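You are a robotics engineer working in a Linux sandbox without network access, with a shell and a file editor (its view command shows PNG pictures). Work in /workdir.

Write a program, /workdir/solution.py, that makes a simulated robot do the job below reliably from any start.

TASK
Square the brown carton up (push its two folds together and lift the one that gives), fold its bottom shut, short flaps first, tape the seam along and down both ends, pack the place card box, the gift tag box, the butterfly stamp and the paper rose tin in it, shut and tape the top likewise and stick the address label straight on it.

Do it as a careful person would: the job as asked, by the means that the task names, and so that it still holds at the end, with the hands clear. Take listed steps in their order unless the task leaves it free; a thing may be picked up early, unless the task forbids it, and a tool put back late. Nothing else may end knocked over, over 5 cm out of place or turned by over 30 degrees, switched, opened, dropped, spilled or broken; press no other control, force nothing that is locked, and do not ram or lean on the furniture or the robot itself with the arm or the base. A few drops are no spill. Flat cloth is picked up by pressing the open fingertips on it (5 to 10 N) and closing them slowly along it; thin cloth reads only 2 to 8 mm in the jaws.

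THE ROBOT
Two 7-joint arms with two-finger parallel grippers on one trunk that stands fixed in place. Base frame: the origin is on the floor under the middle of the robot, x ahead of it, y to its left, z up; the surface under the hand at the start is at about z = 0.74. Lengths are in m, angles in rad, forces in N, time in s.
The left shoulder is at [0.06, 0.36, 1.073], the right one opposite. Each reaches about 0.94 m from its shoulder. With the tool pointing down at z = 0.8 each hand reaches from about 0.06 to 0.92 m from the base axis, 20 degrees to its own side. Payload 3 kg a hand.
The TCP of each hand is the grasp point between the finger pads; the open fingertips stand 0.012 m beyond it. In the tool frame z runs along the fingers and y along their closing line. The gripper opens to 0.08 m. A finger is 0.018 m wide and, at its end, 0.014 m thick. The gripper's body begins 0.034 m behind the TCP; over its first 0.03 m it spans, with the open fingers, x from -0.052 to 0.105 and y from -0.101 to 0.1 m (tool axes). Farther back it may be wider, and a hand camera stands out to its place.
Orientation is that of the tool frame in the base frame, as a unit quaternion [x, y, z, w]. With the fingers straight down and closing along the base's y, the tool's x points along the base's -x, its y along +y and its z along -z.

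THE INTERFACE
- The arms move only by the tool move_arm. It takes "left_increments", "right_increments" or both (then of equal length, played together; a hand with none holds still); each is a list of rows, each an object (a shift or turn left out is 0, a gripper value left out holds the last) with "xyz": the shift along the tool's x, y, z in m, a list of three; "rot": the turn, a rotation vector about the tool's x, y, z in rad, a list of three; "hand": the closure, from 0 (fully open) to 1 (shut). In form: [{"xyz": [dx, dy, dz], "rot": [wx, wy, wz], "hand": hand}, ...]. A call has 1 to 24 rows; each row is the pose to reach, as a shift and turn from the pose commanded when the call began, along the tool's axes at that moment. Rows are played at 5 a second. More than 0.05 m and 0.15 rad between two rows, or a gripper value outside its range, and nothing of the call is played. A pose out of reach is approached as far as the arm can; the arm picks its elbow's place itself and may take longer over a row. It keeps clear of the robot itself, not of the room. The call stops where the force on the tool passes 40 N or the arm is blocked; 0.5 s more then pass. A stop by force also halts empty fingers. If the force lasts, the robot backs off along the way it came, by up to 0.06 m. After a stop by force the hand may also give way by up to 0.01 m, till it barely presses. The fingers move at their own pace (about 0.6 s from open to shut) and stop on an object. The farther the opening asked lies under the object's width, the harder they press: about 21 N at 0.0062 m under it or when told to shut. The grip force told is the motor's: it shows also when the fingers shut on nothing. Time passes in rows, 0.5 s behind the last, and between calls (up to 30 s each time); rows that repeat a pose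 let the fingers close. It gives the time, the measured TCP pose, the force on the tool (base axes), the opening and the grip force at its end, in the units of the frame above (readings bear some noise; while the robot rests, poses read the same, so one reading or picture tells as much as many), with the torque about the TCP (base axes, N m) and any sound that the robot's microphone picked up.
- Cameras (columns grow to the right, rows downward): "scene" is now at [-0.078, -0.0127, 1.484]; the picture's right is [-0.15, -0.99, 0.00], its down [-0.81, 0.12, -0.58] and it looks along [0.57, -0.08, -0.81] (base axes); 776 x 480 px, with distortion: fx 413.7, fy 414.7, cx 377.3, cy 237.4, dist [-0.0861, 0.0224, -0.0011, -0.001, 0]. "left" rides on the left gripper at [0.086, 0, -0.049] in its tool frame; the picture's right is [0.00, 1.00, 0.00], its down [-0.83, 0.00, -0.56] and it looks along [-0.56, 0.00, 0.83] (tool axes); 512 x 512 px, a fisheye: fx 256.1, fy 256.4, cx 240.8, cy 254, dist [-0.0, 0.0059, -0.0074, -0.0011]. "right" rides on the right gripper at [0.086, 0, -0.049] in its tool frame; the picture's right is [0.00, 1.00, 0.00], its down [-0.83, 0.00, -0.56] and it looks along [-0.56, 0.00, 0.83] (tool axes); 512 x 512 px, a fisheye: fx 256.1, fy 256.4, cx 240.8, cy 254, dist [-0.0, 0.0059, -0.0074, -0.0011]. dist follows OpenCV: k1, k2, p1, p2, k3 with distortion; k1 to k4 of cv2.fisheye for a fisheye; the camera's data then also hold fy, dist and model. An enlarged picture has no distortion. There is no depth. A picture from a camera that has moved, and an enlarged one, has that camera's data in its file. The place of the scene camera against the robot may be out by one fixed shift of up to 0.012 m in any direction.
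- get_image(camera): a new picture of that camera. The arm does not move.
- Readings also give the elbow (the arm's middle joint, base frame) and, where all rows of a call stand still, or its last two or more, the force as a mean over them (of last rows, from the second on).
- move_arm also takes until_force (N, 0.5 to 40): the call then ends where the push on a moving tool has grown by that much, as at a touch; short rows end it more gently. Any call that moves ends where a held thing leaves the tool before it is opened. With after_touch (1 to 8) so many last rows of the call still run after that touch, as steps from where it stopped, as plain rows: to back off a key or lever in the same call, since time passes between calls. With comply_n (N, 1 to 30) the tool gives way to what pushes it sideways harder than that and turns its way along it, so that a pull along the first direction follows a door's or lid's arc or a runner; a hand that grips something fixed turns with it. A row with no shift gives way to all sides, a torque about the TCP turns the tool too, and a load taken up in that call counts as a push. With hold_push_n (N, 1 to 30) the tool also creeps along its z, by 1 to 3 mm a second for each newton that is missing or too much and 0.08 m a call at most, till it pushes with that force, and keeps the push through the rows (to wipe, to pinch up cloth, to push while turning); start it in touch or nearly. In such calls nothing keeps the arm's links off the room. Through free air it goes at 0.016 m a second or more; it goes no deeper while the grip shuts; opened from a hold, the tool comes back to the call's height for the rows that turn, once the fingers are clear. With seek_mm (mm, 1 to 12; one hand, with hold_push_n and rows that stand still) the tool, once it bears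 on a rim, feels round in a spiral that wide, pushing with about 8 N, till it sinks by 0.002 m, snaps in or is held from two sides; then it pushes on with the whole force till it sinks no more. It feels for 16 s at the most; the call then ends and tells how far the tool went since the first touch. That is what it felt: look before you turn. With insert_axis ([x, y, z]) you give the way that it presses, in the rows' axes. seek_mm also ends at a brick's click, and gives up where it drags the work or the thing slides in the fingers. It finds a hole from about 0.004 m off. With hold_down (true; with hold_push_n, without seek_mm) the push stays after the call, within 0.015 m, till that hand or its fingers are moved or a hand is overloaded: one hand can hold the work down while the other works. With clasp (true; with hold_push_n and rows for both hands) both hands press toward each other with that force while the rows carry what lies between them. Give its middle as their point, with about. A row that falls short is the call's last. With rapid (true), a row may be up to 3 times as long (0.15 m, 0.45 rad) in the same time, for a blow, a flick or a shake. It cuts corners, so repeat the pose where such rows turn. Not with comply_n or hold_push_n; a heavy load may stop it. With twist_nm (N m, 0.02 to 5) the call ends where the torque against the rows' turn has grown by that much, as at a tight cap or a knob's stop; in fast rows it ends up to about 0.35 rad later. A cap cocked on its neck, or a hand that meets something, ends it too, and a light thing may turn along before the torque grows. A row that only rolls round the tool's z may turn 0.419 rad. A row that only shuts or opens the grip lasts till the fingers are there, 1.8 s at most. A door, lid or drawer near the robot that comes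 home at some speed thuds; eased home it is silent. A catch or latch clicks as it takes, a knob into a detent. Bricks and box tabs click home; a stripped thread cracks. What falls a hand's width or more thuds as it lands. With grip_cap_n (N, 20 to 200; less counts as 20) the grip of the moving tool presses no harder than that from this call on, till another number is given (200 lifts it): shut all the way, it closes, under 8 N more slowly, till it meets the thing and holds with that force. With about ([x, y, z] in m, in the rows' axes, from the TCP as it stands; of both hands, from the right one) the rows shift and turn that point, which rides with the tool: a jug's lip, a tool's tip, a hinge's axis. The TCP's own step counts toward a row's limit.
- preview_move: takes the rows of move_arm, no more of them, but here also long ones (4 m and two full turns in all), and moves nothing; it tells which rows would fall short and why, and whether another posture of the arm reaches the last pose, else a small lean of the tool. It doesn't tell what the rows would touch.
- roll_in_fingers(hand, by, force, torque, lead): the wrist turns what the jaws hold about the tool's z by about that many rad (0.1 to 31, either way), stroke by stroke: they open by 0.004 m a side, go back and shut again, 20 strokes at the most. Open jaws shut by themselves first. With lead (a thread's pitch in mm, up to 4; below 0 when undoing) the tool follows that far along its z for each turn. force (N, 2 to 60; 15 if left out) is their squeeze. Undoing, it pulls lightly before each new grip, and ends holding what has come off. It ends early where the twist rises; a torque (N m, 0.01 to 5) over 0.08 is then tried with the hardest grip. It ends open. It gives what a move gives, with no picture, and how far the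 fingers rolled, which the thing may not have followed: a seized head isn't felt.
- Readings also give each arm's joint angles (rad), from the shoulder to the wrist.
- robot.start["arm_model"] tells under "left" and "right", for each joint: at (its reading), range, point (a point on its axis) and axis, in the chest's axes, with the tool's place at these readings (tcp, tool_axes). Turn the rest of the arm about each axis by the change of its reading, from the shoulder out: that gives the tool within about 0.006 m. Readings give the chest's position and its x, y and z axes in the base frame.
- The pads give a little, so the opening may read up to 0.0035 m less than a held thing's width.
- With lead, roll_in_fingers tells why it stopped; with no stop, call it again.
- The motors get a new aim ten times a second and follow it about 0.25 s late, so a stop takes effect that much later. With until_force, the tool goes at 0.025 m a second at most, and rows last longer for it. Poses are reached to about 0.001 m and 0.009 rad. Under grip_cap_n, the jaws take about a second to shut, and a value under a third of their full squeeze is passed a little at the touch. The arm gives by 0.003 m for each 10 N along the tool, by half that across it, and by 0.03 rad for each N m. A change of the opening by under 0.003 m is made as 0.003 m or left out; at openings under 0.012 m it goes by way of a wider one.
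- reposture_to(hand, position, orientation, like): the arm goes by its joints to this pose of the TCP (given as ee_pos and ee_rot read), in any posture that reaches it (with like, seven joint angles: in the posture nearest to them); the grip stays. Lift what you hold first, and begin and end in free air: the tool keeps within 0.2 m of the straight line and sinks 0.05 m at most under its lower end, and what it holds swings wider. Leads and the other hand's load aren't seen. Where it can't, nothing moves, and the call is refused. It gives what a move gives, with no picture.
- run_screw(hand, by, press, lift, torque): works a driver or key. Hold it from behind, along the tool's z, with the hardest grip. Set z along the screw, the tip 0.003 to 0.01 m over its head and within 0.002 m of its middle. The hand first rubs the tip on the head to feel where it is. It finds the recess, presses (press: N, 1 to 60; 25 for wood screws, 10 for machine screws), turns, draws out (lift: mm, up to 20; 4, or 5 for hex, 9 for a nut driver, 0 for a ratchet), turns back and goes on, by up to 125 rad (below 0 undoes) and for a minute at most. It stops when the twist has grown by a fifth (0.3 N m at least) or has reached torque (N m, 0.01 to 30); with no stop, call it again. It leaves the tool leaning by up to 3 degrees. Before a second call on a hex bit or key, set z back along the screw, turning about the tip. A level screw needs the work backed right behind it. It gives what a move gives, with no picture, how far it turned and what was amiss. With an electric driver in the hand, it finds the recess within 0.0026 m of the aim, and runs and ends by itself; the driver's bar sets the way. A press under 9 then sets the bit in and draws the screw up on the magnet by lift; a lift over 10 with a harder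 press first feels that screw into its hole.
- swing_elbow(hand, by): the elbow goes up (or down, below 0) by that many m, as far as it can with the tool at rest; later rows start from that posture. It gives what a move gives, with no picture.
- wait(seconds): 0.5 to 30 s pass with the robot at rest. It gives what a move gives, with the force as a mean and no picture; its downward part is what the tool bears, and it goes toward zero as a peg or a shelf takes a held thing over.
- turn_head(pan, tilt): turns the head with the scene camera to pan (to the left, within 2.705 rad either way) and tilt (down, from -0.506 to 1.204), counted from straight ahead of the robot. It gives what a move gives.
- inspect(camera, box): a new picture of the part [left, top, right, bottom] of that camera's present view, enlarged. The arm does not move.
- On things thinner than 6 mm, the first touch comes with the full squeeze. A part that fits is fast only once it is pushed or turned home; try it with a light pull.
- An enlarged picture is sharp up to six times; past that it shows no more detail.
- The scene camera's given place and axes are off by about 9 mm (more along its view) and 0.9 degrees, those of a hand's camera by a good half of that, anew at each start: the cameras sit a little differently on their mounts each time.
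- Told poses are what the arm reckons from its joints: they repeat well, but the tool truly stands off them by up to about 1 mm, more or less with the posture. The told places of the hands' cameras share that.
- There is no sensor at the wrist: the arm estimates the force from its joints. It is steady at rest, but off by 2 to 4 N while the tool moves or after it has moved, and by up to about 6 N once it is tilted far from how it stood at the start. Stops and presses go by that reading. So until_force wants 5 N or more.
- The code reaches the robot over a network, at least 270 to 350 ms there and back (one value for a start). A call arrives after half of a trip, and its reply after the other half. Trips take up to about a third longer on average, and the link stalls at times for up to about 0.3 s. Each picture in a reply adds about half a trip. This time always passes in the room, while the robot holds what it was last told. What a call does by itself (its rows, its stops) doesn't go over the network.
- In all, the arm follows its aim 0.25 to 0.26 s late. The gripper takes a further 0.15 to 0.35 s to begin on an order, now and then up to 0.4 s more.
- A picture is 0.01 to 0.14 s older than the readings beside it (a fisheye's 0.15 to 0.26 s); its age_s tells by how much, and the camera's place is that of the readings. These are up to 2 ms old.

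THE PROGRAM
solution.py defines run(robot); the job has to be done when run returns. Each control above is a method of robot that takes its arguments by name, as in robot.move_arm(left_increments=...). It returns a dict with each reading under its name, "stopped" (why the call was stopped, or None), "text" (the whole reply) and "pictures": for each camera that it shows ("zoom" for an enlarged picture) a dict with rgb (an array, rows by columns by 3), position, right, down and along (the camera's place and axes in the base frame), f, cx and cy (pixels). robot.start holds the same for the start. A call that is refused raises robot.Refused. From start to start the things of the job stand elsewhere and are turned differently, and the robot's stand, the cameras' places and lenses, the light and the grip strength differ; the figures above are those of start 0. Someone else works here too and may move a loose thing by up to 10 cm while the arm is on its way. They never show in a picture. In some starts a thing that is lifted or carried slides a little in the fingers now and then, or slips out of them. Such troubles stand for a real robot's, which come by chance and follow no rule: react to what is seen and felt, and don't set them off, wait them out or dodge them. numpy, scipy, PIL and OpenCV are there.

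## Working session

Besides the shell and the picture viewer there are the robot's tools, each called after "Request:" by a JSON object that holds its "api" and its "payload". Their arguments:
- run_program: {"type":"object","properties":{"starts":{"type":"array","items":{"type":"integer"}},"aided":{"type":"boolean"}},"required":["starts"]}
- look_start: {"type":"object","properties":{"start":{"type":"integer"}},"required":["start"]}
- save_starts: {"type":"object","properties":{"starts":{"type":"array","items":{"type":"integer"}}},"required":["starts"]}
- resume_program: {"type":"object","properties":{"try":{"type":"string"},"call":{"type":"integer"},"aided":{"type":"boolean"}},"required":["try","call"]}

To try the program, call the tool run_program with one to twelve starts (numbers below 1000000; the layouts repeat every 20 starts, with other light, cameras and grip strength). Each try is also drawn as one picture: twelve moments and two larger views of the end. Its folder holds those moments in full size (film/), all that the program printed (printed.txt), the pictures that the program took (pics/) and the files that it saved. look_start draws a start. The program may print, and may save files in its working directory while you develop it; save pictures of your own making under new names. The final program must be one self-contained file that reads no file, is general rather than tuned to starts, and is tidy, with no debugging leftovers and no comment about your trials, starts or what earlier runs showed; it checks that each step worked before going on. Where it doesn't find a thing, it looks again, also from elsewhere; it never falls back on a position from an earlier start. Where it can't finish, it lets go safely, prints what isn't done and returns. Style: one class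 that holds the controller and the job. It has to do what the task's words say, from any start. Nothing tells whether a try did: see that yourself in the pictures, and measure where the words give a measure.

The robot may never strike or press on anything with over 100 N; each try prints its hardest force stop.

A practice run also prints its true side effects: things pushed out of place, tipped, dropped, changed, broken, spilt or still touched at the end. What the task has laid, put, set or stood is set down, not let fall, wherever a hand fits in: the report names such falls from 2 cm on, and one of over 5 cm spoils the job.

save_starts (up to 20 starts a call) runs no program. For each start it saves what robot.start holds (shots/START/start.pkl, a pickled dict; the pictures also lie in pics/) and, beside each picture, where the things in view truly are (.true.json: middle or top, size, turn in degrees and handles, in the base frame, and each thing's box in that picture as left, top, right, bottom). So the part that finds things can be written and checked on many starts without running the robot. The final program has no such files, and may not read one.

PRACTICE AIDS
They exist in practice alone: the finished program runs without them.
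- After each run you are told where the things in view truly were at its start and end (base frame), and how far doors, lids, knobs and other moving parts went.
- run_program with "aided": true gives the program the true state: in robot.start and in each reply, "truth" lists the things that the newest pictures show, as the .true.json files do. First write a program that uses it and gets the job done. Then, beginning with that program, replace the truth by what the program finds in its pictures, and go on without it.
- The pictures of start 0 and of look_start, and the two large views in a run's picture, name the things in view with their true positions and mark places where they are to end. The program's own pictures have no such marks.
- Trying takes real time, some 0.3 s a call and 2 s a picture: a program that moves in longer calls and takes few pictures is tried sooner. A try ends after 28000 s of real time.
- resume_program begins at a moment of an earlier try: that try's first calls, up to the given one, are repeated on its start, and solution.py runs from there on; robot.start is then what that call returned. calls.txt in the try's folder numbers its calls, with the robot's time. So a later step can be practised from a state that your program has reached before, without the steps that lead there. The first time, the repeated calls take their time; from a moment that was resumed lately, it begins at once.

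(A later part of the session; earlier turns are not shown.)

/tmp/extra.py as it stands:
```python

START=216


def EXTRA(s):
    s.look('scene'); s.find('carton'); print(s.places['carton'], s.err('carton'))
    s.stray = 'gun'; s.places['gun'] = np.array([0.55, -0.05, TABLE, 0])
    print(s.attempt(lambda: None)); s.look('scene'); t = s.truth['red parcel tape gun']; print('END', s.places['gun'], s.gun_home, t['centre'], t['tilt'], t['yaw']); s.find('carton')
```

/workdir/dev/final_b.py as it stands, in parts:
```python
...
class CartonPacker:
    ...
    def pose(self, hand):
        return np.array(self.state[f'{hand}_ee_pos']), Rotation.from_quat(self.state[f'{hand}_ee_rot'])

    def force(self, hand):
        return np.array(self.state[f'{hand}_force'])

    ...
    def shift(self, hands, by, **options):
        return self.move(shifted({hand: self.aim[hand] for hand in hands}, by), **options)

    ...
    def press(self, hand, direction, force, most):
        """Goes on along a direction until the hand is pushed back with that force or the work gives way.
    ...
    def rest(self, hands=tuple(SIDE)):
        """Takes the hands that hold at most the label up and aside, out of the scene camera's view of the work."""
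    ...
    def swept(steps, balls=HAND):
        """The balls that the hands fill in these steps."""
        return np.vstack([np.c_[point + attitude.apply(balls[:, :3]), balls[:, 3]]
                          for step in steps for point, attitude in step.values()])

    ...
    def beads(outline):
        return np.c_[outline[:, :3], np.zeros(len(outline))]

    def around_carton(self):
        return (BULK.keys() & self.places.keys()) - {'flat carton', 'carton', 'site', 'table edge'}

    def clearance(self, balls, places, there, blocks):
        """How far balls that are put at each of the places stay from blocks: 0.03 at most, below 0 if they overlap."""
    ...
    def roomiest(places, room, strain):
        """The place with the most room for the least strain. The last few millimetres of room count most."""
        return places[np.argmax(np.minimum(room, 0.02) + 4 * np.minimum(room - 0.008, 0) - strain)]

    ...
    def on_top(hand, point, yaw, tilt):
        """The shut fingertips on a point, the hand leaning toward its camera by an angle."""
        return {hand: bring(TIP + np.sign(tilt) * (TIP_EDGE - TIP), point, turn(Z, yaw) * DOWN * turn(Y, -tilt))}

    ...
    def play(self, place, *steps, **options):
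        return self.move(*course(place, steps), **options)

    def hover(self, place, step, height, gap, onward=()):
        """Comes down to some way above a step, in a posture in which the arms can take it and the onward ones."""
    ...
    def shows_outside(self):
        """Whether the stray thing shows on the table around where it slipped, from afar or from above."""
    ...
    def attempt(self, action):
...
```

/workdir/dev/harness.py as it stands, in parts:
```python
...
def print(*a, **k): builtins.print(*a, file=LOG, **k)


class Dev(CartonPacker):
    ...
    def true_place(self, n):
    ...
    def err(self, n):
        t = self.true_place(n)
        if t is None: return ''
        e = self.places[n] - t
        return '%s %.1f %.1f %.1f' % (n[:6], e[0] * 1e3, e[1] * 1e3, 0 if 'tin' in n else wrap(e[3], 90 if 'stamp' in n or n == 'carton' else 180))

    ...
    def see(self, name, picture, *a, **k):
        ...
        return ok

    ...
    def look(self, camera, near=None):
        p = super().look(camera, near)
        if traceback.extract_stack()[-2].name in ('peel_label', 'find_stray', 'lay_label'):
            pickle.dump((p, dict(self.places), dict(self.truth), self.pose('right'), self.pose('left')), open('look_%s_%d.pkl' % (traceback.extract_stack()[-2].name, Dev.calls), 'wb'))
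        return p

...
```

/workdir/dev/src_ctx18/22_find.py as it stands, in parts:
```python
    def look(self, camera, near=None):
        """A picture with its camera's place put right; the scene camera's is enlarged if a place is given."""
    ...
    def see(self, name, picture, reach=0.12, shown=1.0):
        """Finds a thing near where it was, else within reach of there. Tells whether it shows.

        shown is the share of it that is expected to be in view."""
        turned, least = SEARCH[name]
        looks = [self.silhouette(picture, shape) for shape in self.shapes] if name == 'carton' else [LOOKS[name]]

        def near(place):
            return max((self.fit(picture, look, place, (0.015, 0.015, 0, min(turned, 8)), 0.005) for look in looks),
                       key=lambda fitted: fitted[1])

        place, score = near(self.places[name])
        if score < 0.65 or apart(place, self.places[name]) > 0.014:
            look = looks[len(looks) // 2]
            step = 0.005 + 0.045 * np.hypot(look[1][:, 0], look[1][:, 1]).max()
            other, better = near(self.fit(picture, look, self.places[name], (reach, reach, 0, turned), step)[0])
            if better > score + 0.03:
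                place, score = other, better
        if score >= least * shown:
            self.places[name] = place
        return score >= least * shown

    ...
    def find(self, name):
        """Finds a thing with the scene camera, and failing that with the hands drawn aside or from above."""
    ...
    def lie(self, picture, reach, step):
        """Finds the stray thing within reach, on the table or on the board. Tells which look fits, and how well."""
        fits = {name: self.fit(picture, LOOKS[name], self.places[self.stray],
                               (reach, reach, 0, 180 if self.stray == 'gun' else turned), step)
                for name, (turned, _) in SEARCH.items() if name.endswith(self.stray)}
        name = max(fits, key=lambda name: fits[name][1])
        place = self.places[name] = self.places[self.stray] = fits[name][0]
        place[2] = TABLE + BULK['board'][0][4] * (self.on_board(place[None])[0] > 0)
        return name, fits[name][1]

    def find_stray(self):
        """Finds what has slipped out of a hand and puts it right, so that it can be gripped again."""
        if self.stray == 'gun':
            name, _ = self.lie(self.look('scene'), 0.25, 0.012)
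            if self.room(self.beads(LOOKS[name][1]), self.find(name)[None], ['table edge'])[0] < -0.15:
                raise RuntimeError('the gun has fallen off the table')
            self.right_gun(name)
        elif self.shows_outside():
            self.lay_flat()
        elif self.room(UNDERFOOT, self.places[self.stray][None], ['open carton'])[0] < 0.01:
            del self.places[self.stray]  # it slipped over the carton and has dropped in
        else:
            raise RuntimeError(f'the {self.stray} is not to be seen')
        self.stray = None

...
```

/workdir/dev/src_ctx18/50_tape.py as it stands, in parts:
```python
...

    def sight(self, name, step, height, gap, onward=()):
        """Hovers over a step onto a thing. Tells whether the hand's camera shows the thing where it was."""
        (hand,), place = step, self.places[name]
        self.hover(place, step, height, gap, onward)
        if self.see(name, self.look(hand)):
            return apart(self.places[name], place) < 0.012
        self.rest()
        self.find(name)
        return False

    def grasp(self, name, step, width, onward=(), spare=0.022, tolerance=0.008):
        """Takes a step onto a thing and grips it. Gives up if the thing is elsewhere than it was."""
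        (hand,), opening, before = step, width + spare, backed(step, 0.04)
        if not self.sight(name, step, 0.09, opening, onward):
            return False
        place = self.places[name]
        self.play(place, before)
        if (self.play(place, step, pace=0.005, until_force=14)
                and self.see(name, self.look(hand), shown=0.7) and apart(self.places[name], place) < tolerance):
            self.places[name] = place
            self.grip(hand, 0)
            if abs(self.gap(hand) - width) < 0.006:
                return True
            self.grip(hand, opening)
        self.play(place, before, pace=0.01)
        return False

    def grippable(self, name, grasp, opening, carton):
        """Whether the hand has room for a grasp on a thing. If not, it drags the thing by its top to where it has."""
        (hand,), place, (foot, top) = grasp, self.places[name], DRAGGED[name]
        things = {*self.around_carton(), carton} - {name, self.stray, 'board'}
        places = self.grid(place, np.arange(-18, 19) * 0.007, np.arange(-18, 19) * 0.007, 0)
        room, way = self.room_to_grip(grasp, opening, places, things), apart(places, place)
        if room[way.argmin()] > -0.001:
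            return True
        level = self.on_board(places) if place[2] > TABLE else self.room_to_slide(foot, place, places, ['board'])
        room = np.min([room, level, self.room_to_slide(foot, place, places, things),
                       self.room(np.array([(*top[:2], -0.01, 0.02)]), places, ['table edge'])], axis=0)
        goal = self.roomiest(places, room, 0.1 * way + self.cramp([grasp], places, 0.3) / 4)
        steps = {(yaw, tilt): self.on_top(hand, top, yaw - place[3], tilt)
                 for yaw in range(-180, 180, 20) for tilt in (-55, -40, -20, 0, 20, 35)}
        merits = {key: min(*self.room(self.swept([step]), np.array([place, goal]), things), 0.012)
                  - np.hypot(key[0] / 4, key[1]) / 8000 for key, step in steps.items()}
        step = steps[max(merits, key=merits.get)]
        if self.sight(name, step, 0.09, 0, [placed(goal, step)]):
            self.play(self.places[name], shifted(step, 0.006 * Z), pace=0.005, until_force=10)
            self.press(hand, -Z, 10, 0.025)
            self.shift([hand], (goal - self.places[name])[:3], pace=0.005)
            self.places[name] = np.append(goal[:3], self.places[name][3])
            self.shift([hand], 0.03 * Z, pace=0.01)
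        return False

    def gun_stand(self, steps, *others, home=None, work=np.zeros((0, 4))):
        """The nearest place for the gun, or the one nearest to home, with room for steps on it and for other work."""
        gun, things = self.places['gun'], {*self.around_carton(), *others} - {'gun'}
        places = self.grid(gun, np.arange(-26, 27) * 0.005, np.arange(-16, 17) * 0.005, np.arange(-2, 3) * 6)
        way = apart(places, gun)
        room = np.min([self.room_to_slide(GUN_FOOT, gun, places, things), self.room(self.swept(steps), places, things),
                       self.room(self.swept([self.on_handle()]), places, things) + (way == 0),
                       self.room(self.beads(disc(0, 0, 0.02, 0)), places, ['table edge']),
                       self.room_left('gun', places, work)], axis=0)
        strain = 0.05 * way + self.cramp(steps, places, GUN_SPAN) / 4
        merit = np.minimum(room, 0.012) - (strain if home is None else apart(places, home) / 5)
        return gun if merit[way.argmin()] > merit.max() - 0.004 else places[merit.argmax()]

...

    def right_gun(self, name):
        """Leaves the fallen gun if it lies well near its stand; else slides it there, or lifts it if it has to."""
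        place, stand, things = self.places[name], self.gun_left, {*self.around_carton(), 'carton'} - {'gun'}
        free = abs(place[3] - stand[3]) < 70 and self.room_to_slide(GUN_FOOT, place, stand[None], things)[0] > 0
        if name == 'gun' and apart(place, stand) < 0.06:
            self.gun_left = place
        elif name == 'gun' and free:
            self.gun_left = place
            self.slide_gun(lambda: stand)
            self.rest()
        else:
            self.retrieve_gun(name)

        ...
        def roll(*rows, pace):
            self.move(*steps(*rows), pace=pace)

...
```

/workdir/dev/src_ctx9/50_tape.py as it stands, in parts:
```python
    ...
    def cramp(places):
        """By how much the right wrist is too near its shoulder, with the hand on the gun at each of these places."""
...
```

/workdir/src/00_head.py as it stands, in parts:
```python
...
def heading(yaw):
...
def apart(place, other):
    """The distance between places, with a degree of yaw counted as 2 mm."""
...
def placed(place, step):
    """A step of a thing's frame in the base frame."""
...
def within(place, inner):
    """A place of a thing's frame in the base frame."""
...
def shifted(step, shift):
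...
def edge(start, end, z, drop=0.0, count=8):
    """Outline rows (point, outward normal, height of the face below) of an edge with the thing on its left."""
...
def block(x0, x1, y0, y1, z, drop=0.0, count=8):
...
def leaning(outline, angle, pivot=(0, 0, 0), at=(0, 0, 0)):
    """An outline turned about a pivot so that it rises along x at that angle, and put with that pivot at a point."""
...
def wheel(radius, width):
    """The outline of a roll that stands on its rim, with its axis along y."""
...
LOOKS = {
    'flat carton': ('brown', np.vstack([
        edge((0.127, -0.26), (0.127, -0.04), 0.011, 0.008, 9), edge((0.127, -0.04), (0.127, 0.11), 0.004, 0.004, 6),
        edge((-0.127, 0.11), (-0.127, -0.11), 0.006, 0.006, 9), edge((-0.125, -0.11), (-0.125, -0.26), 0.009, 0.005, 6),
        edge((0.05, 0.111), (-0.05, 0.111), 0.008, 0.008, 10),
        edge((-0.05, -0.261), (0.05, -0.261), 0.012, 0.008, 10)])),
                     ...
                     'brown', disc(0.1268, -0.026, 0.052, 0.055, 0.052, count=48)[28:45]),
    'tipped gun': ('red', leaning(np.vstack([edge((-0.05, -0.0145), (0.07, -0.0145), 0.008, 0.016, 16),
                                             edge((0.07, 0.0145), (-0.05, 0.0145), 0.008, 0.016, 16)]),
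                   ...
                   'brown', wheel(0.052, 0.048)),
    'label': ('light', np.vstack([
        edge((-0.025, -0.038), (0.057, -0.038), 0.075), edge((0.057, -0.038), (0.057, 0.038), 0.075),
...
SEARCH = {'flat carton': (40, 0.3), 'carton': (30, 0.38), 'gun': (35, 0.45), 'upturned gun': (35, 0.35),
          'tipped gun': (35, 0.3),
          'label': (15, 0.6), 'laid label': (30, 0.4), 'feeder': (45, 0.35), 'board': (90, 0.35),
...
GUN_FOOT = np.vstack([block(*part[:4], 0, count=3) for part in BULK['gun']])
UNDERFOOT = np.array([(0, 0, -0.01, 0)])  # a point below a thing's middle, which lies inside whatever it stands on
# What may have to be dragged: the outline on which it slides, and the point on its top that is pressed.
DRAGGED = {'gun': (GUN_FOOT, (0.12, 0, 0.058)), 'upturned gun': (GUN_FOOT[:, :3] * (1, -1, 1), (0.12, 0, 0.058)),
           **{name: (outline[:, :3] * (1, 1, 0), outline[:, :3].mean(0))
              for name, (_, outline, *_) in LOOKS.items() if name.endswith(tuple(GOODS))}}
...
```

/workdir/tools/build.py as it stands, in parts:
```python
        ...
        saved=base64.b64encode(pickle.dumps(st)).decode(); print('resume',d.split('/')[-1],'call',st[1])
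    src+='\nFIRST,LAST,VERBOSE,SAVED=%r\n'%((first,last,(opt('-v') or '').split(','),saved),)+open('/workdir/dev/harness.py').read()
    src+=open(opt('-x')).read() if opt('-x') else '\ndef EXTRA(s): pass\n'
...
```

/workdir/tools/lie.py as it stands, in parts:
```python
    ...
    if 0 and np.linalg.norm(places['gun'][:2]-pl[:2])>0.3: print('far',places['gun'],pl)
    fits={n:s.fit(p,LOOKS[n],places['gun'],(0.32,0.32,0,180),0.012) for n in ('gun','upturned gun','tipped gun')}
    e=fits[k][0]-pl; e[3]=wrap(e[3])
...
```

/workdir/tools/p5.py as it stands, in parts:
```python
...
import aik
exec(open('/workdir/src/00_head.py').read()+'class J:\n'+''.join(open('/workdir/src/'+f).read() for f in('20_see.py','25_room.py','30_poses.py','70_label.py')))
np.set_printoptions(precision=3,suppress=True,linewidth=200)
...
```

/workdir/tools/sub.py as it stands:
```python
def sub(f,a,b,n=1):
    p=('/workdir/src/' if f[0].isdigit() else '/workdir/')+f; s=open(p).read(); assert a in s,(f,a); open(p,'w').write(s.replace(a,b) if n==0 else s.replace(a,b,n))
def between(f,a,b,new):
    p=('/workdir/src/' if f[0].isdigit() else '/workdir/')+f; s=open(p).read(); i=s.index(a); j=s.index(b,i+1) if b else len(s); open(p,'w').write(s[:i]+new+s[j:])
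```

```bash
cd /workdir; python3 - <<'E'
exec(open('/workdir/tools/sub.py').read())
between('00_head.py',"""    'tipped gun': ('red', leaning(""","""    'label': (""","""    'tipped gun': ('red', leaning(np.vstack([edge((-0.055, -0.0175), (0.065, -0.0175), 0.009, 0.018, 16),
                                             edge((0.065, 0.0175), (-0.055, 0.0175), 0.009, 0.018, 16)]),
                                  23, (0.1268, 0, -0.026), (0, 0, 0.052)), 'brown', wheel(0.052, 0.05)),
""")
between('00_head.py','''# What may have to be dragged''','''           **{name: (outline[:, :3] * (1, 1, 0)''','''# What may have to be dragged: the outline on which it slides, the point that is pressed, and blocks that rise above it.
DRAGGED = {'gun': (GUN_FOOT, (0.12, 0, 0.058)), 'upturned gun': (GUN_FOOT[:, :3] * (1, -1, 1), (0.12, 0, 0.058)),
           'tipped gun': (block(-0.05, 0.11, -0.028, 0.028, 0), (0, 0, 0.104), (0.045, 0.11, -0.12, 0.12, 0.175)),
''')
between('50_tape.py','''        (hand,), place, (foot, top) = grasp''','''        things = {''','''        (hand,), place, (foot, top) = grasp, self.places[name], DRAGGED[name]
''')
between('50_tape.py','''        goal = self.roomiest(places, room, 0.1 * way + self.cramp([grasp], places, 0.3) / 4)
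''','''    def gun_stand(''','''        self.drag(name, hand, self.roomiest(places, room, 0.1 * way + self.cramp([grasp], places, 0.3) / 4), things)
        return False

    def drag(self, name, hand, goal, things):
        """Drags a thing to a place with the shut fingertips on its top, the hand turned clear of other things."""
        def merit(yaw, tilt):
            step = self.on_top(hand, top, yaw - place[3], tilt)
            room = min(*self.room(self.swept([step]), ends, things), 0.012,
                       *self.clearance(self.swept([step]), ends[:1], place, higher))
            return room - np.hypot(yaw / 4, tilt) / 8000 - self.cramp([step], ends, 0.28).max() / 4, yaw, tilt

        place, (_, top, *higher) = self.places[name], DRAGGED[name]
        ends = np.array([place, goal])
        _, yaw, tilt = max(merit(yaw, tilt) for yaw in range(-180, 180, 20) for tilt in (-55, -40, -20, 0, 20, 35))
        step = self.on_top(hand, top, yaw - place[3], tilt)
        if self.sight(name, step, 0.09, 0, [placed(goal, step)]):
            self.play(self.places[name], shifted(step, 0.006 * Z), pace=0.005, until_force=10)
            self.press(hand, -Z, 10, 0.025)
            self.shift([hand], (goal - self.places[name])[:3], pace=0.005)
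            self.places[name] = np.append(goal[:3], self.places[name][3])
            self.shift([hand], 0.03 * Z, pace=0.01)

''')
sub('50_tape.py','''    def right_gun(self, name):
''','''    def topple_gun(self):
        """Pulls a gun that stands on its roll over: onto its plate, unless there is more room on the other side."""
        place, things = self.places['tipped gun'], {*self.around_carton(), 'carton'} - {'gun'}
        lies = self.beads(block(-0.05, 0.12, -0.05, 0.05, 0.03))
        side = max((-1, 1), key=lambda side: side / -50 + min(
            self.room(lies, within(place, (0, side * 0.08, 0, 0))[None], [*things, 'table edge'])[0], 0))
        self.drag('tipped gun', 'right', within(place, (0, side * 0.07, 0, 0)), things)
        self.rest()

    def right_gun(self, name):
''')
sub('50_tape.py','''            self.places[name] = place
            lifted, plumb''','''            self.places['gun'] = self.places[name] = place
            lifted, plumb''')
between('22_find.py','''            name, _ = self.lie(self.look('scene'), 0.25, 0.012)
''','''        elif self.shows_outside():''','''            self.right_gun(self.fallen_gun())
''')
sub('22_find.py','''    def find_stray(self):
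''','''    def fallen_gun(self):
        """Finds the fallen gun and topples it if it stands on its roll. Tells which way up it lies."""
        for _ in range(4):
            name, _ = self.lie(self.look('scene'), 0.3, 0.012)
            if self.room(self.beads(LOOKS[name][1]), self.find(name)[None], ['table edge'])[0] < -0.18:
                raise RuntimeError('the gun has fallen off the table')
            if name != 'tipped gun':
                return name
            self.topple_gun()
        raise RuntimeError('the gun does not lie flat')

    def find_stray(self):
''')
sub('dev/harness.py',"('peel_label', 'find_stray', 'lay_label')","('peel_label', 'fallen_gun', 'lay_label')")
sub('tools/lie.py',"(0.32,0.32,0,180)","(0.3,0.3,0,180)")
E
nproc; (time python3 tools/lie.py all) 2>&1 | awk '{print}' | grep -v "gun 0 OK" ; sed -n 1,60p dev/harness.py | grep -n -A14 "def err" | cut -c1-200; ls runs/112_start241/*.pkl runs/112_start245/state* runs/112_start252/state* runs/091_start100/state* | tr '\n' ' '
```

```text
2
079_start30 upturned gun 176 OK  [0.45, 0.83, 0.31] [-0.  0. -0.]
081_start42 upturned gun 174 OK  [0.45, 0.78, 0.25] [ 2.  6. -2.]
084_start42 gun 0 BAD [0.48, 0.82, 0.26] [-183.  226. -176.]
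091_start100 tipped gun 90 OK  [0.39, 0.47, 0.72] [ 0.  1. -2.]
096_start163 upturned gun 176 OK  [0.39, 0.79, 0.44] [-9.  2.  2.]
096_start164 gun 7 BAD [0.07, 0.25, 0.19] [248. 379.  65.]
096_start167 gun 0 BAD [0.7, 0.6, 0.76] [-2.  2.  0.]
107_start216 gun 0 BAD [0.07, 0.31, 0.19] [257. 376. 143.]
112_start241 tipped gun 90 OK  [0.33, 0.43, 0.75] [ 0. -7. -4.]
112_start245 tipped gun 90 OK  [0.3, 0.42, 0.78] [ 2. -1. -2.]
112_start252 tipped gun 90 OK  [0.27, 0.32, 0.59] [ 0.  2. -1.]
112_start256 upturned gun 180 OK  [0.27, 0.8, 0.4] [ 2. -0. -2.]

real	2m52.553s
user	2m51.832s
sys	0m0.663s
runs/091_start100/state_1.pkl runs/091_start100/state_10.pkl runs/091_start100/state_11.pkl runs/091_start100/state_12.pkl runs/091_start100/state_2.pkl runs/091_start100/state_3.pkl runs/091_start100/state_4.pkl runs/091_start100/state_5.pkl runs/091_start100/state_6.pkl runs/091_start100/state_7.pkl runs/091_start100/state_8.pkl runs/091_start100/state_9.pkl runs/112_start241/joints.pkl runs/112_start241/look_find_stray_115.pkl runs/112_start241/look_find_stray_130.pkl runs/112_start241/look_find_stray_144.pkl runs/112_start241/state_1.pkl runs/112_start241/state_2.pkl runs/112_start241/state_3.pkl runs/112_start241/state_4.pkl runs/112_start241/state_d0.pkl runs/112_start245/state_1.pkl runs/112_start245/state_2.pkl runs/112_start245/state_3.pkl runs/112_start245/state_4.pkl runs/112_start245/state_d0.pkl runs/112_start245/state_d1.pkl runs/112_start245/state_d2.pkl runs/112_start245/state_d3.pkl runs/112_start245/state_d4.pkl runs/112_start252/state_1.pkl runs/112_start252/state_2.pkl runs/112_start252/state_3.pkl runs/112_start252/state_4.pkl runs/112_start252/state_d0.pkl 
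```

```bash
cd /workdir; python3 - <<'E'
exec(open('/workdir/tools/sub.py').read())
sub('22_find.py',"name = max(fits, key=lambda name: fits[name][1])","name = max(fits, key=lambda name: fits[name][1] + 0.15 * (name == 'gun'))  # its whole hub shows only then")
sub('22_find.py',"['table edge'])[0] < -0.18","['table edge'])[0] < -0.15")
sub('00_head.py',"'tipped gun': (35, 0.3)","'tipped gun': (35, 0.4)")
E
sed -n '/^def run(robot)/,$p' dev/harness.py | cut -c1-220; grep -n "def err" -A12 dev/harness.py | cut -c1-200 | head -20
cat > dev/x40.py <<'E'

def EXTRA(s):
    def tell(tag):
        s.look('scene'); t = s.truth['red parcel tape gun']
        print(tag, '#%d' % Dev.calls, np.round(t['centre'], 3), 'h', np.round(t['handles'][0], 3), 'yaw', t['yaw'], 'tilt', t['tilt'], 'carton', s.err('carton'))
    call = s.call
    def spy(control, **a):
        r = call(control, **a)
        if control == 'move_arm' and 'drag' in [f.name for f in traceback.extract_stack()]: print('DRAG', Dev.calls, s.pose('right')[0], s.force('right'), r['stopped'])
        return r
    s.call = spy
    topple = s.topple_gun
    def t2(): topple(); tell('TOPPLED')
    s.topple_gun = t2
    tell('LIES'); ok = s.attempt(lambda: None); tell('AFTER %s' % ok)
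E
python3 tools/build.py 4 4 -r 112_start241 -s d0 -x dev/x40.py
```

```text
def run(robot):
    if 'arm_model' not in robot.start: robot.start['arm_model'] = pickle.loads(base64.b64decode(SAVED))[0]['arms']
    s = Dev(robot)
    if SAVED:
        d, Dev.calls, Dev.truth = pickle.loads(base64.b64decode(SAVED)); s.wall = -0.8; s.__dict__.update(d)
    try:
        for k, (what, *actions) in list(enumerate(s.steps()))[FIRST:LAST]:
            if not all(s.attempt(a) for a in actions): raise RuntimeError('gave up: ' + what)
            if s.scene is not None: s.scene = {**s.scene, 'rgb': np.broadcast_to(np.uint8(0), s.scene['rgb'].shape)}
            s.dump(k + 1); Dev.elbow = 0
            print('== %d %s: call %d t %.0f' % (k + 1, what, Dev.calls, s.state['time_s']), s.places.get('carton', ''), s.folds() if 'carton' in s.places else '', s.err('carton') if 'carton' in s.places else 'wall %.2f' 
            if 'pack' in what: print('   ', *['%s %s' % (n[:5], np.round(np.r_[turn(Z, -s.places['carton'][3]).apply(s.truth[n]['centre'] - s.places['carton'][:3]) * 1e3, s.truth[n]['yaw'] or 0, s.truth[n].get('tilt', 0)
        if LAST > 13:
            s.look('scene', s.places['carton']); t = s.truth['address label']; f = s.truth['brown carton front top flap']; w = s.truth['brown carton']['yaw']
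            print('LABEL off', np.round(turn(Z, -w).apply(np.array(t['centre']) - f['centre']) * 1e3), 'yaw', wrap(t['yaw'] - w - 90, 180), t['foot_top_z'])
        EXTRA(s)
    except Exception:
        print('FAILED at call', Dev.calls, repr(sys.exc_info()[1]), [f.name + ':%d' % f.lineno for f in traceback.extract_tb(sys.exc_info()[2])[1:]])
        for h in SIDE: print(h, s.pose(h)[0], s.force(h), np.round(s.state[h + '_joint angles'], 2))
        s.look('scene')
    pickle.dump((Dev.jlog, robot.start.get('arm_model')), open('joints.pkl', 'wb'))
    import resource; print('PEAK MB', resource.getrusage(resource.RUSAGE_SELF).ru_maxrss // 1024, 'cpu', round(resource.getrusage(resource.RUSAGE_SELF).ru_utime))
98:    def err(self, n):
99-        t = self.true_place(n)
100-        if t is None: return ''
101-        e = self.places[n] - t
102-        return '%s %.1f %.1f %.1f' % (n[:6], e[0] * 1e3, e[1] * 1e3, 0 if 'tin' in n else wrap(e[3], 90 if 'stamp' in n or n == 'carton' else 180))
103-
104-    def fit(self, *a, **k):
105-        r = super().fit(*a, **k); self.scores = getattr(self, 'scores', []) + [r[1]]; return r
106-
107-    def see(self, name, picture, *a, **k):
108-        old = self.places[name]; self.scores = []; ok = super().see(name, picture, *a, **k)
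109-        if 'S' in VERBOSE or name == 'laid label' or (not ok and name != 'label'): print('  #%d see' % Dev.calls, name, ok, 'score %.2f' % max(self.scores), 'moved', np.round((self.places[name] - 
110-        elif apart(self.places[name], old) > 0.025 and 'survey' not in [f.name for f in traceback.extract_stack()]: print('  #%d MOVED' % Dev.calls, name, np.round((self.places[name] - old)[[0, 1,
resume 112_start241 call 114
```

```bash
cd /workdir; sed -n '/def true_place/,/def err/p' dev/harness.py | cut -c1-220; grep -n "^NAMES\|^TRUE" dev/harness.py | cut -c1-300
```

```text
    def true_place(self, n):
        m = {'flat carton': 'brown carton', 'carton': 'brown carton', 'gun': 'red parcel tape gun', 'upturned gun': 'red parcel tape gun', 'label': 'address label', 'laid label': 'address label', 'feeder': 'address label
        if m not in self.truth: return None
        t = self.truth[m]; c = np.array(t['centre']); y = t['yaw']
        if 'gun' in n: c = np.array(t['handles'][0])
        if n in ('flat carton', 'label', 'laid label', 'feeder', 'leaflet', 'carton') or 'box' in n: y += 90
        if n == 'leaflet': c = c - heading(y) * 0.0965
        if n == 'carton' and 'brown carton back wall' in self.truth:
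            c = (c + self.truth['brown carton back wall']['centre']) / 2
        return np.r_[c, y]

    def err(self, n):
```

Request:
{"api": "resume_program", "payload": {"try": "112_start241", "call": 114, "aided": true}}

```text
start 241: the program ran to its end; ended at 673 s after 131 calls; force stops 0; side effects: none; picture: runs/114_start241/film.png
truly, at the start (base frame, m): brown carton middle [0.48, 0.11, 0.742], turned -83.0 degrees; place card box middle [0.428, 0.484, 0.762], turned 32.0 degrees; brown carton inside top [0.436, 0.104, 0.818], turned -83.0 degrees; gift tag box middle [0.506, 0.536, 0.76], turned 32.0 degrees; butterfly stamp middle [0.497, 0.372, 0.759], turned 37.0 degrees; paper rose tin middle [0.577, 0.421, 0.762], turned 32.0 degrees; address label middle [0.504, -0.39, 0.815], turned -130.0 degrees; brown carton back bottom flap middle [0.411, -0.05, 0.751], turned to 0.0 degrees (shut 90.0, open 0.0); order board middle [0.5, 0.456, 0.743], turned 32.0 degrees; brown carton back wall middle [0.499, -0.039, 0.751], turned to 178.0 degrees (shut 90.0, open 0.0); brown carton front bottom flap middle [0.392, 0.099, 0.742], turned to 0.0 degrees (shut 90.0, open 0.0); red parcel tape gun middle [0.475, -0.22, 0.769], turned 0.0 degrees; brown carton left bottom flap middle [0.392, 0.134, 0.748], turned to 0.0 degrees (shut 90.0, open 0.0); brown carton back top flap middle [0.587, -0.028, 0.751], turned to 0.0 degrees (shut 90.0, open 0.0); brown carton left wall middle [0.476, 0.145, 0.748], turned to 2.0 degrees (shut 90.0, open 0.0); brown carton front top flap middle [0.568, 0.121, 0.742], turned to 0.0 degrees (shut 90.0, open 0.0)
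truly, at the end (base frame, m): brown carton middle [0.488, 0.101, 0.866], turned -105.0 degrees; place card box middle [0.428, 0.484, 0.762], turned 32.0 degrees; brown carton inside top [0.562, 0.081, 0.911], turned -105.0 degrees; gift tag box middle [0.506, 0.536, 0.76], turned 32.0 degrees; butterfly stamp middle [0.497, 0.372, 0.759], turned 37.0 degrees; paper rose tin middle [0.577, 0.421, 0.762], turned 32.0 degrees; address label middle [0.504, -0.39, 0.815], turned -130.0 degrees; brown carton left bottom flap middle [0.579, 0.149, 0.912], turned to 91.2 degrees (shut 90.0, open 0.0); brown carton left wall middle [0.591, 0.186, 0.866], turned to 87.4 degrees (shut 90.0, open 0.0); label feeder middle [0.524, -0.406, 0.777], turned -130.0 degrees; brown carton front bottom flap middle [0.518, 0.093, 0.94], turned to 53.3 degrees (shut 90.0, open 0.0); order board middle [0.5, 0.456, 0.743], turned 32.0 degrees; brown carton back bottom flap middle [0.605, 0.063, 0.94], turned to 53.2 degrees (shut 90.0, open 0.0); brown carton left top flap middle [0.591, 0.186, 0.782], turned to 0.0 degrees (shut 90.0, open 0.0); brown carton back wall middle [0.635, 0.055, 0.866], turned to 92.6 degrees (shut 90.0, open 0.0); red parcel tape gun middle [0.328, -0.232, 0.769], turned -28.0 degrees
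truly, parts that move: brown carton back bottom flap turns from 90 (shut) to 0 (open) degrees: 0 at the start, 0 to 90.3 on the way, 53.2 at the end; brown carton back wall turns from 90 (shut) to 0 (open) degrees: 178 at the start, 45.1 to 178 on the way, 92.6 at the end; brown carton front bottom flap turns from 90 (shut) to 0 (open) degrees: 0 at the start, 0 to 90.3 on the way, 53.3 at the end; brown carton left bottom flap turns from 90 (shut) to 0 (open) degrees: 0 at the start, 0 to 170.9 on the way, 91.2 at the end; brown carton back top flap turns from 90 (shut) to 0 (open) degrees: 0 at the start, 0 to 1.1 on the way, 0.8 at the end; brown carton left wall turns from 90 (shut) to 0 (open) degrees: 2 at the start, 2 to 134.9 on the way, 87.4 at the end; brown carton front top flap turns from 90 (shut) to 0 (open) degrees: 0 at the start, 0 to 0.7 on the way, 0.7 at the end; brown carton left top flap turns from 90 (shut) to 0 (open) degrees: 0 at the start, 0 to 0 on the way, 0 at the end
```

```bash
cd /workdir; cut -c1-250 runs/114_start241/log.txt; python3 - <<'E'
exec(open('/workdir/tools/sub.py').read())
sub('dev/harness.py',"    def true_place(self, n):\n","""    def true_place(self, n):
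        if n == 'tipped gun':
            t = self.truth['red parcel tape gun']; h = np.array(t['handles'][0]); d = np.array(t['centre']) - h; th = np.arctan2(d[2], np.hypot(*d[:2])) + 0.178; yaw = np.degrees(np.arctan2(d[1], d[0]))
            return np.array([*(h + (0.1268 * np.cos(th) + 0.026 * np.sin(th)) * heading(yaw))[:2], 0.74, yaw])
""")
E
```

```text
LIES #115 [ 0.476 -0.221  0.809] h [ 0.382 -0.24   0.81 ] yaw 1.0 tilt 1 carton carton 1.0 -2.7 -0.5
  #118 STRAIN sight right 6.32 -> 2.16 (best 1.53) [ 2.7  1.2 -2.   2.7  0.8  0.9  0.4]
DRAG 119 [ 0.378 -0.13   0.95 ] [-1.3 -1.7 -0.7] None
TOPPLED #124 [ 0.345 -0.12   0.781] h [ 0.258 -0.122  0.743] yaw 1.0 tilt 90 carton carton 1.0 -2.7 -0.5
  #127 STRAIN sight right 6.16 -> 2.17 (best 1.52) [ 2.7  1.3 -2.   2.7  0.8  0.9  0.4]
DRAG 128 [ 0.38  -0.13   0.949] [-0.8 -1.5  2. ] None
TOPPLED #133 [ 0.345 -0.12   0.781] h [ 0.258 -0.122  0.743] yaw 1.0 tilt 90 carton carton 1.0 -2.7 -0.5
  #136 STRAIN sight right 6.18 -> 2.17 (best 1.53) [ 2.7  1.3 -2.   2.7  0.8  0.9  0.4]
DRAG 137 [ 0.38  -0.13   0.948] [-1.2 -1.4  1.7] None
TOPPLED #142 [ 0.345 -0.12   0.781] h [ 0.258 -0.122  0.743] yaw 1.0 tilt 90 carton carton 1.0 -2.7 -0.5
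  #145 STRAIN sight right 6.23 -> 2.16 (best 1.53) [ 2.7  1.3 -2.   2.7  0.8  0.9  0.4]
DRAG 146 [ 0.379 -0.129  0.949] [-1.8 -0.9  1.2] None
TOPPLED #151 [ 0.345 -0.12   0.781] h [ 0.258 -0.122  0.743] yaw 1.0 tilt 90 carton carton 1.0 -2.7 -0.5
TROUBLE at call 151 t 398 ['find_stray:712', 'fallen_gun:707']
TROUBLE left [0.6  0.4  1.08] [-2.5 -1.6 -2. ] [-1.59  0.56  1.7   2.04 -0.6   1.24  0.36]
TROUBLE right [ 0.6   -0.399  1.079] [-0.2 -2.5  1.8] [-1.58  0.56  1.7   2.04 -0.59  1.24  0.36]
Trouble: the gun does not lie flat.
  #159 STRAIN sight right 6.27 -> 2.17 (best 1.53) [ 2.7  1.3 -2.   2.7  0.8  0.9  0.4]
DRAG 160 [ 0.379 -0.129  0.949] [0.5 0.  1.3] None
TOPPLED #165 [ 0.345 -0.12   0.781] h [ 0.258 -0.122  0.743] yaw 1.0 tilt 90 carton carton 1.0 -2.7 -0.5
  #168 STRAIN sight right 6.17 -> 2.17 (best 1.53) [ 2.7  1.3 -2.   2.7  0.8  0.9  0.4]
DRAG 169 [ 0.38  -0.129  0.949] [-0.8 -2.8  2.7] None
TOPPLED #174 [ 0.345 -0.12   0.781] h [ 0.258 -0.122  0.743] yaw 1.0 tilt 90 carton carton 1.0 -2.7 -0.5
  #177 STRAIN sight right 6.31 -> 2.16 (best 1.54) [ 2.7  1.3 -2.   2.7  0.8  0.9  0.4]
DRAG 178 [ 0.379 -0.129  0.949] [-0.6 -0.7  1.6] None
TOPPLED #183 [ 0.345 -0.12   0.781] h [ 0.258 -0.122  0.743] yaw 1.0 tilt 90 carton carton 1.0 -2.7 -0.5
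  #186 STRAIN sight right 6.24 -> 2.17 (best 1.53) [ 2.7  1.2 -2.   2.7  0.8  0.9  0.4]
DRAG 187 [ 0.379 -0.13   0.949] [-1.   0.1  0.3] None
TOPPLED #192 [ 0.345 -0.12   0.781] h [ 0.258 -0.122  0.743] yaw 1.0 tilt 90 carton carton 1.0 -2.7 -0.5
TROUBLE at call 192 t 526 ['find_stray:712', 'fallen_gun:707']
TROUBLE left [0.6  0.4  1.08] [-0.2  0.7  0.3] [-1.59  0.56  1.7   2.04 -0.59  1.24  0.35]
TROUBLE right [ 0.6  -0.4   1.08] [-1.  -1.3  1.5] [-1.59  0.56  1.7   2.05 -0.6   1.24  0.36]
Trouble: the gun does not lie flat.
  #200 STRAIN sight right 6.22 -> 2.16 (best 1.53) [ 2.7  1.2 -2.   2.7  0.8  0.9  0.4]
DRAG 201 [ 0.38  -0.129  0.949] [-0.7 -1.5  1.8] None
TOPPLED #206 [ 0.345 -0.12   0.781] h [ 0.258 -0.122  0.743] yaw 1.0 tilt 90 carton carton 1.0 -2.7 -0.5
  #209 STRAIN sight right 6.20 -> 2.17 (best 1.53) [ 2.7  1.3 -2.   2.7  0.8  0.9  0.4]
DRAG 210 [ 0.381 -0.129  0.949] [-1.3  0.2  1.1] None
TOPPLED #215 [ 0.345 -0.12   0.781] h [ 0.258 -0.122  0.743] yaw 1.0 tilt 90 carton carton 1.0 -2.7 -0.5
  #218 STRAIN sight right 6.29 -> 2.17 (best 1.53) [ 2.7  1.3 -2.   2.7  0.8  0.9  0.4]
DRAG 219 [ 0.379 -0.13   0.95 ] [-0.5 -0.3  2.4] None
TOPPLED #224 [ 0.345 -0.12   0.781] h [ 0.258 -0.122  0.743] yaw 1.0 tilt 90 carton carton 1.0 -2.7 -0.5
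  #227 STRAIN sight right 6.22 -> 2.17 (best 1.53) [ 2.7  1.2 -2.   2.7  0.8  0.9  0.4]
DRAG 228 [ 0.38  -0.13   0.949] [-0.2 -0.7  0.6] None
DRAG 230 [ 0.377 -0.123  0.865] [-0.4 -1.6  0.8] None
DRAG 231 [ 0.378 -0.123  0.862] [ 0.3 -1.8  3.1] None
DRAG 232 [ 0.378 -0.123  0.862] [-0.1 -2.7 10.6] None
DRAG 233 [ 0.378 -0.123  0.862] [ 0.3 -2.9 13.4] None
DRAG 234 [ 0.377 -0.199  0.859] [ 0.3 -2.   5.6] None
DRAG 235 [ 0.376 -0.199  0.888] [0.2 0.  1. ] None
TOPPLED #239 [ 0.328 -0.232  0.769] h [ 0.237 -0.204  0.769] yaw -28.0 tilt 0 carton carton 1.0 -2.7 -0.5
TROUBLE at call 239 t 665 ['find_stray:712', 'fallen_gun:707']
TROUBLE left [0.6  0.4  1.08] [ 1.5  0.7 -0.7] [-1.59  0.55  1.7   2.05 -0.59  1.24  0.35]
TROUBLE right [ 0.6  -0.4   1.08] [ 1.  -1.7 -0.1] [-1.59  0.57  1.7   2.04 -0.6   1.24  0.36]
Trouble: the gun does not lie flat.
AFTER False #245 [ 0.328 -0.232  0.769] h [ 0.237 -0.204  0.769] yaw -28.0 tilt 0 carton carton 1.0 -2.7 -0.5
PEAK MB 139 cpu 60
```

```bash
cd /workdir; python3 - <<'E'
exec(open('/workdir/tools/sub.py').read())
sub('50_tape.py',"def sight(self, name, step, height, gap, onward=()):","def sight(self, name, step, gap, onward, tolerance=0.012):")
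sub('50_tape.py',"self.hover(place, step, height, gap, onward)\n        if self.see(name, self.look(hand)):\n            return apart(self.places[name], place) < 0.012","self.hover(place, step, 0.09, gap, onward)\n        if self.see(name, self.look(hand)):\n            return apart(self.places[name], place) < tolerance")
sub('50_tape.py',"self.sight(name, step, 0.09, opening, onward)","self.sight(name, step, opening, onward)")
sub('50_tape.py',"self.sight(name, step, 0.09, 0, [placed(goal, step)])","self.sight(name, step, 0, [placed(goal, step)], 0.025)")
E
grep -n "sight(" src/*.py dev/harness.py | cut -c1-170
```

```text
src/50_tape.py:3:    def sight(self, name, step, gap, onward, tolerance=0.012):
src/50_tape.py:16:        if not self.sight(name, step, opening, onward):
src/50_tape.py:56:        if self.sight(name, step, 0, [placed(goal, step)], 0.025):
src/70_label.py:17:            if self.sight('label', steps[0], 0.05, 0.032, course(place, steps)):
```

```bash
cd /workdir; python3 - <<'E'
exec(open('/workdir/tools/sub.py').read())
sub('50_tape.py',"def sight(self, name, step, gap, onward, tolerance=0.012):","def sight(self, name, step, height, gap, onward, tolerance=0.012):")
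sub('50_tape.py',"self.hover(place, step, 0.09, gap, onward)","self.hover(place, step, height, gap, onward)")
sub('50_tape.py',"self.sight(name, step, opening, onward)","self.sight(name, step, 0.09, opening, onward)")
sub('50_tape.py',"self.sight(name, step, 0, [placed(goal, step)], 0.025)","self.sight(name, step, 0.09, 0, [placed(goal, step)], 0.025)")
E
python3 tools/build.py 4 4 -r 112_start241 -s d0 -x dev/x40.py
```

```text
resume 112_start241 call 114
```

Request:
{"api": "resume_program", "payload": {"try": "112_start241", "call": 114, "aided": true}}

```text
start 241: the program ran to its end; ended at 355 s after 34 calls; force stops 0; side effects: none; picture: runs/115_start241/film.png
truly, at the start (base frame, m): brown carton middle [0.48, 0.11, 0.742], turned -83.0 degrees; place card box middle [0.428, 0.484, 0.762], turned 32.0 degrees; brown carton inside top [0.436, 0.104, 0.818], turned -83.0 degrees; gift tag box middle [0.506, 0.536, 0.76], turned 32.0 degrees; butterfly stamp middle [0.497, 0.372, 0.759], turned 37.0 degrees; paper rose tin middle [0.577, 0.421, 0.762], turned 32.0 degrees; address label middle [0.504, -0.39, 0.815], turned -130.0 degrees; brown carton back bottom flap middle [0.411, -0.05, 0.751], turned to 0.0 degrees (shut 90.0, open 0.0); order board middle [0.5, 0.456, 0.743], turned 32.0 degrees; brown carton back wall middle [0.499, -0.039, 0.751], turned to 178.0 degrees (shut 90.0, open 0.0); brown carton front bottom flap middle [0.392, 0.099, 0.742], turned to 0.0 degrees (shut 90.0, open 0.0); red parcel tape gun middle [0.475, -0.22, 0.769], turned 0.0 degrees; brown carton left bottom flap middle [0.392, 0.134, 0.748], turned to 0.0 degrees (shut 90.0, open 0.0); brown carton back top flap middle [0.587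, -0.028, 0.751], turned to 0.0 degrees (shut 90.0, open 0.0); brown carton left wall middle [0.476, 0.145, 0.748], turned to 2.0 degrees (shut 90.0, open 0.0); brown carton front top flap middle [0.568, 0.121, 0.742], turned to 0.0 degrees (shut 90.0, open 0.0)
truly, at the end (base frame, m): brown carton middle [0.488, 0.101, 0.866], turned -105.0 degrees; place card box middle [0.428, 0.484, 0.762], turned 32.0 degrees; brown carton inside top [0.562, 0.081, 0.911], turned -105.0 degrees; gift tag box middle [0.506, 0.536, 0.76], turned 32.0 degrees; butterfly stamp middle [0.497, 0.372, 0.759], turned 37.0 degrees; paper rose tin middle [0.577, 0.421, 0.762], turned 32.0 degrees; address label middle [0.504, -0.39, 0.815], turned -130.0 degrees; brown carton left bottom flap middle [0.579, 0.149, 0.912], turned to 91.2 degrees (shut 90.0, open 0.0); brown carton left wall middle [0.591, 0.186, 0.866], turned to 87.4 degrees (shut 90.0, open 0.0); label feeder middle [0.524, -0.406, 0.777], turned -130.0 degrees; brown carton front bottom flap middle [0.518, 0.093, 0.94], turned to 53.3 degrees (shut 90.0, open 0.0); order board middle [0.5, 0.456, 0.743], turned 32.0 degrees; brown carton back bottom flap middle [0.605, 0.063, 0.94], turned to 53.2 degrees (shut 90.0, open 0.0); brown carton left top flap middle [0.591, 0.186, 0.782], turned to 0.0 degrees (shut 90.0, open 0.0); red parcel tape gun middle [0.476, -0.222, 0.769], turned 1.0 degrees; brown carton back wall middle [0.635, 0.055, 0.866], turned to 92.6 degrees (shut 90.0, open 0.0)
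truly, parts that move: brown carton back bottom flap turns from 90 (shut) to 0 (open) degrees: 0 at the start, 0 to 53.2 on the way, 53.2 at the end; brown carton back wall turns from 90 (shut) to 0 (open) degrees: 178 at the start, 92.6 to 178 on the way, 92.6 at the end; brown carton front bottom flap turns from 90 (shut) to 0 (open) degrees: 0 at the start, 0 to 53.3 on the way, 53.3 at the end; brown carton left bottom flap turns from 90 (shut) to 0 (open) degrees: 0 at the start, 0 to 91.2 on the way, 91.2 at the end; brown carton back top flap turns from 90 (shut) to 0 (open) degrees: 0 at the start, 0 to 0 on the way, 0 at the end; brown carton left wall turns from 90 (shut) to 0 (open) degrees: 2 at the start, 2 to 87.4 on the way, 87.4 at the end; brown carton front top flap turns from 90 (shut) to 0 (open) degrees: 0 at the start, 0 to 0.7 on the way, 0.7 at the end; brown carton left top flap turns from 90 (shut) to 0 (open) degrees: 0 at the start, 0 to 0 on the way, 0 at the end
```

```bash
cd /workdir; cut -c1-200 runs/115_*/log.txt; python3 tools/build.py 4 4 -r 112_start252 -s d0 -x dev/x40.py
```

```text
LIES #115 [ 0.476 -0.221  0.809] h [ 0.382 -0.24   0.81 ] yaw 1.0 tilt 1 carton carton 1.0 -2.7 -0.5
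  #118 STRAIN sight right 6.35 -> 2.19 (best 1.47) [ 2.7  1.3 -2.   2.7  0.8  0.9  0.4]
DRAG 119 [ 0.379 -0.125  0.949] [-1.2  0.2 -0.4] None
DRAG 121 [ 0.377 -0.127  0.865] [-2.3 -0.9  1.2] None
DRAG 122 [ 0.376 -0.126  0.863] [-1.5 -0.5  0.7] None
DRAG 123 [ 0.377 -0.127  0.862] [-0.4 -1.3  9.4] None
DRAG 124 [ 0.377 -0.127  0.862] [-0.5 -1.5  9.3] None
DRAG 125 [ 0.377 -0.126  0.862] [-0.2 -1.6 12.5] None
DRAG 126 [ 0.377 -0.194  0.857] [-2.6 -0.6  1.9] None
DRAG 127 [ 0.377 -0.194  0.887] [-1.8  0.6  1.8] None
TOPPLED #131 [ 0.339 -0.195  0.769] h [ 0.244 -0.187  0.769] yaw -15.0 tilt 0 carton carton 1.0 -2.7 -0.5
AFTER True #148 [ 0.476 -0.222  0.769] h [ 0.383 -0.241  0.769] yaw 1.0 tilt 0 carton carton 1.0 -2.7 -0.5
PEAK MB 139 cpu 10
resume 112_start252 call 125
```

Request:
{"api": "resume_program", "payload": {"try": "112_start252", "call": 125, "aided": true}}

```text
start 252: the program ran to its end; ended at 581 s after 161 calls; force stops 0; side effects: none; picture: runs/116_start252/film.png
truly, at the start (base frame, m): brown carton middle [0.487, 0.25, 0.742], turned -83.0 degrees; place card box middle [0.551, 0.504, 0.762], turned 99.0 degrees; brown carton inside top [0.443, 0.245, 0.818], turned -83.0 degrees; gift tag box middle [0.534, 0.597, 0.76], turned 99.0 degrees; butterfly stamp middle [0.681, 0.524, 0.759], turned 104.0 degrees; paper rose tin middle [0.667, 0.617, 0.762], turned 99.0 degrees; address label middle [0.476, -0.317, 0.815], turned -105.0 degrees; brown carton back wall middle [0.505, 0.101, 0.751], turned to 178.0 degrees (shut 90.0, open 0.0); brown carton back bottom flap middle [0.416, 0.091, 0.751], turned to 0.0 degrees (shut 90.0, open 0.0); brown carton back top flap middle [0.593, 0.111, 0.751], turned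 to 0.0 degrees (shut 90.0, open 0.0); red parcel tape gun middle [0.477, -0.132, 0.769], turned 10.0 degrees; brown carton front bottom flap middle [0.399, 0.24, 0.742], turned to 0.0 degrees (shut 90.0, open 0.0); brown carton left wall middle [0.483, 0.285, 0.748], turned to 2.0 degrees (shut 90.0, open 0.0); carton leaflet middle [0.776, 0.078, 0.873], turned -95.0 degrees; brown carton left bottom flap middle [0.399, 0.275, 0.748], turned to 0.0 degrees (shut 90.0, open 0.0); brown carton front top flap middle [0.576, 0.26, 0.742], turned to 0.0 degrees (shut 90.0, open 0.0)
truly, at the end (base frame, m): brown carton middle [0.468, 0.225, 0.866], turned -105.0 degrees; place card box middle [0.551, 0.504, 0.762], turned 99.0 degrees; brown carton inside top [0.542, 0.205, 0.911], turned -105.0 degrees; gift tag box middle [0.534, 0.597, 0.76], turned 99.0 degrees; butterfly stamp middle [0.681, 0.524, 0.759], turned 104.0 degrees; paper rose tin middle [0.667, 0.617, 0.762], turned 99.0 degrees; address label middle [0.476, -0.317, 0.815], turned -105.0 degrees; brown carton left bottom flap middle [0.559, 0.273, 0.913], turned to 89.8 degrees (shut 90.0, open 0.0); brown carton left wall middle [0.57, 0.31, 0.866], turned to 87.4 degrees (shut 90.0, open 0.0); brown carton front bottom flap middle [0.498, 0.217, 0.94], turned to 53.3 degrees (shut 90.0, open 0.0); brown carton back bottom flap middle [0.585, 0.186, 0.94], turned to 53.3 degrees (shut 90.0, open 0.0); brown carton back wall middle [0.615, 0.178, 0.866], turned to 92.6 degrees (shut 90.0, open 0.0); brown carton left top flap middle [0.57, 0.309, 0.782], turned to 0.2 degrees (shut 90.0, open 0.0); label feeder middle [0.502, -0.323, 0.777], turned -105.0 degrees; brown carton right bottom flap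 middle [0.524, 0.13, 0.912], turned to 91.1 degrees (shut 90.0, open 0.0); order board middle [0.605, 0.56, 0.743], turned 99.0 degrees
truly, parts that move: brown carton back wall turns from 90 (shut) to 0 (open) degrees: 178 at the start, 46 to 178 on the way, 92.6 at the end; brown carton back bottom flap turns from 90 (shut) to 0 (open) degrees: 0 at the start, 0 to 90.3 on the way, 53.3 at the end; brown carton back top flap turns from 90 (shut) to 0 (open) degrees: 0 at the start, -0.4 to 1.6 on the way, 0.8 at the end; brown carton front bottom flap turns from 90 (shut) to 0 (open) degrees: 0 at the start, 0 to 90.3 on the way, 53.3 at the end; brown carton left wall turns from 90 (shut) to 0 (open) degrees: 2 at the start, 2 to 134 on the way, 87.4 at the end; brown carton left bottom flap turns from 90 (shut) to 0 (open) degrees: 0 at the start, 0 to 163.3 on the way, 89.8 at the end; brown carton front top flap turns from 90 (shut) to 0 (open) degrees: 0 at the start, -0.7 to 0.7 on the way, 0.6 at the end; brown carton left top flap turns from 90 (shut) to 0 (open) degrees: 0 at the start, 0 to 0.2 on the way, 0.2 at the end
```

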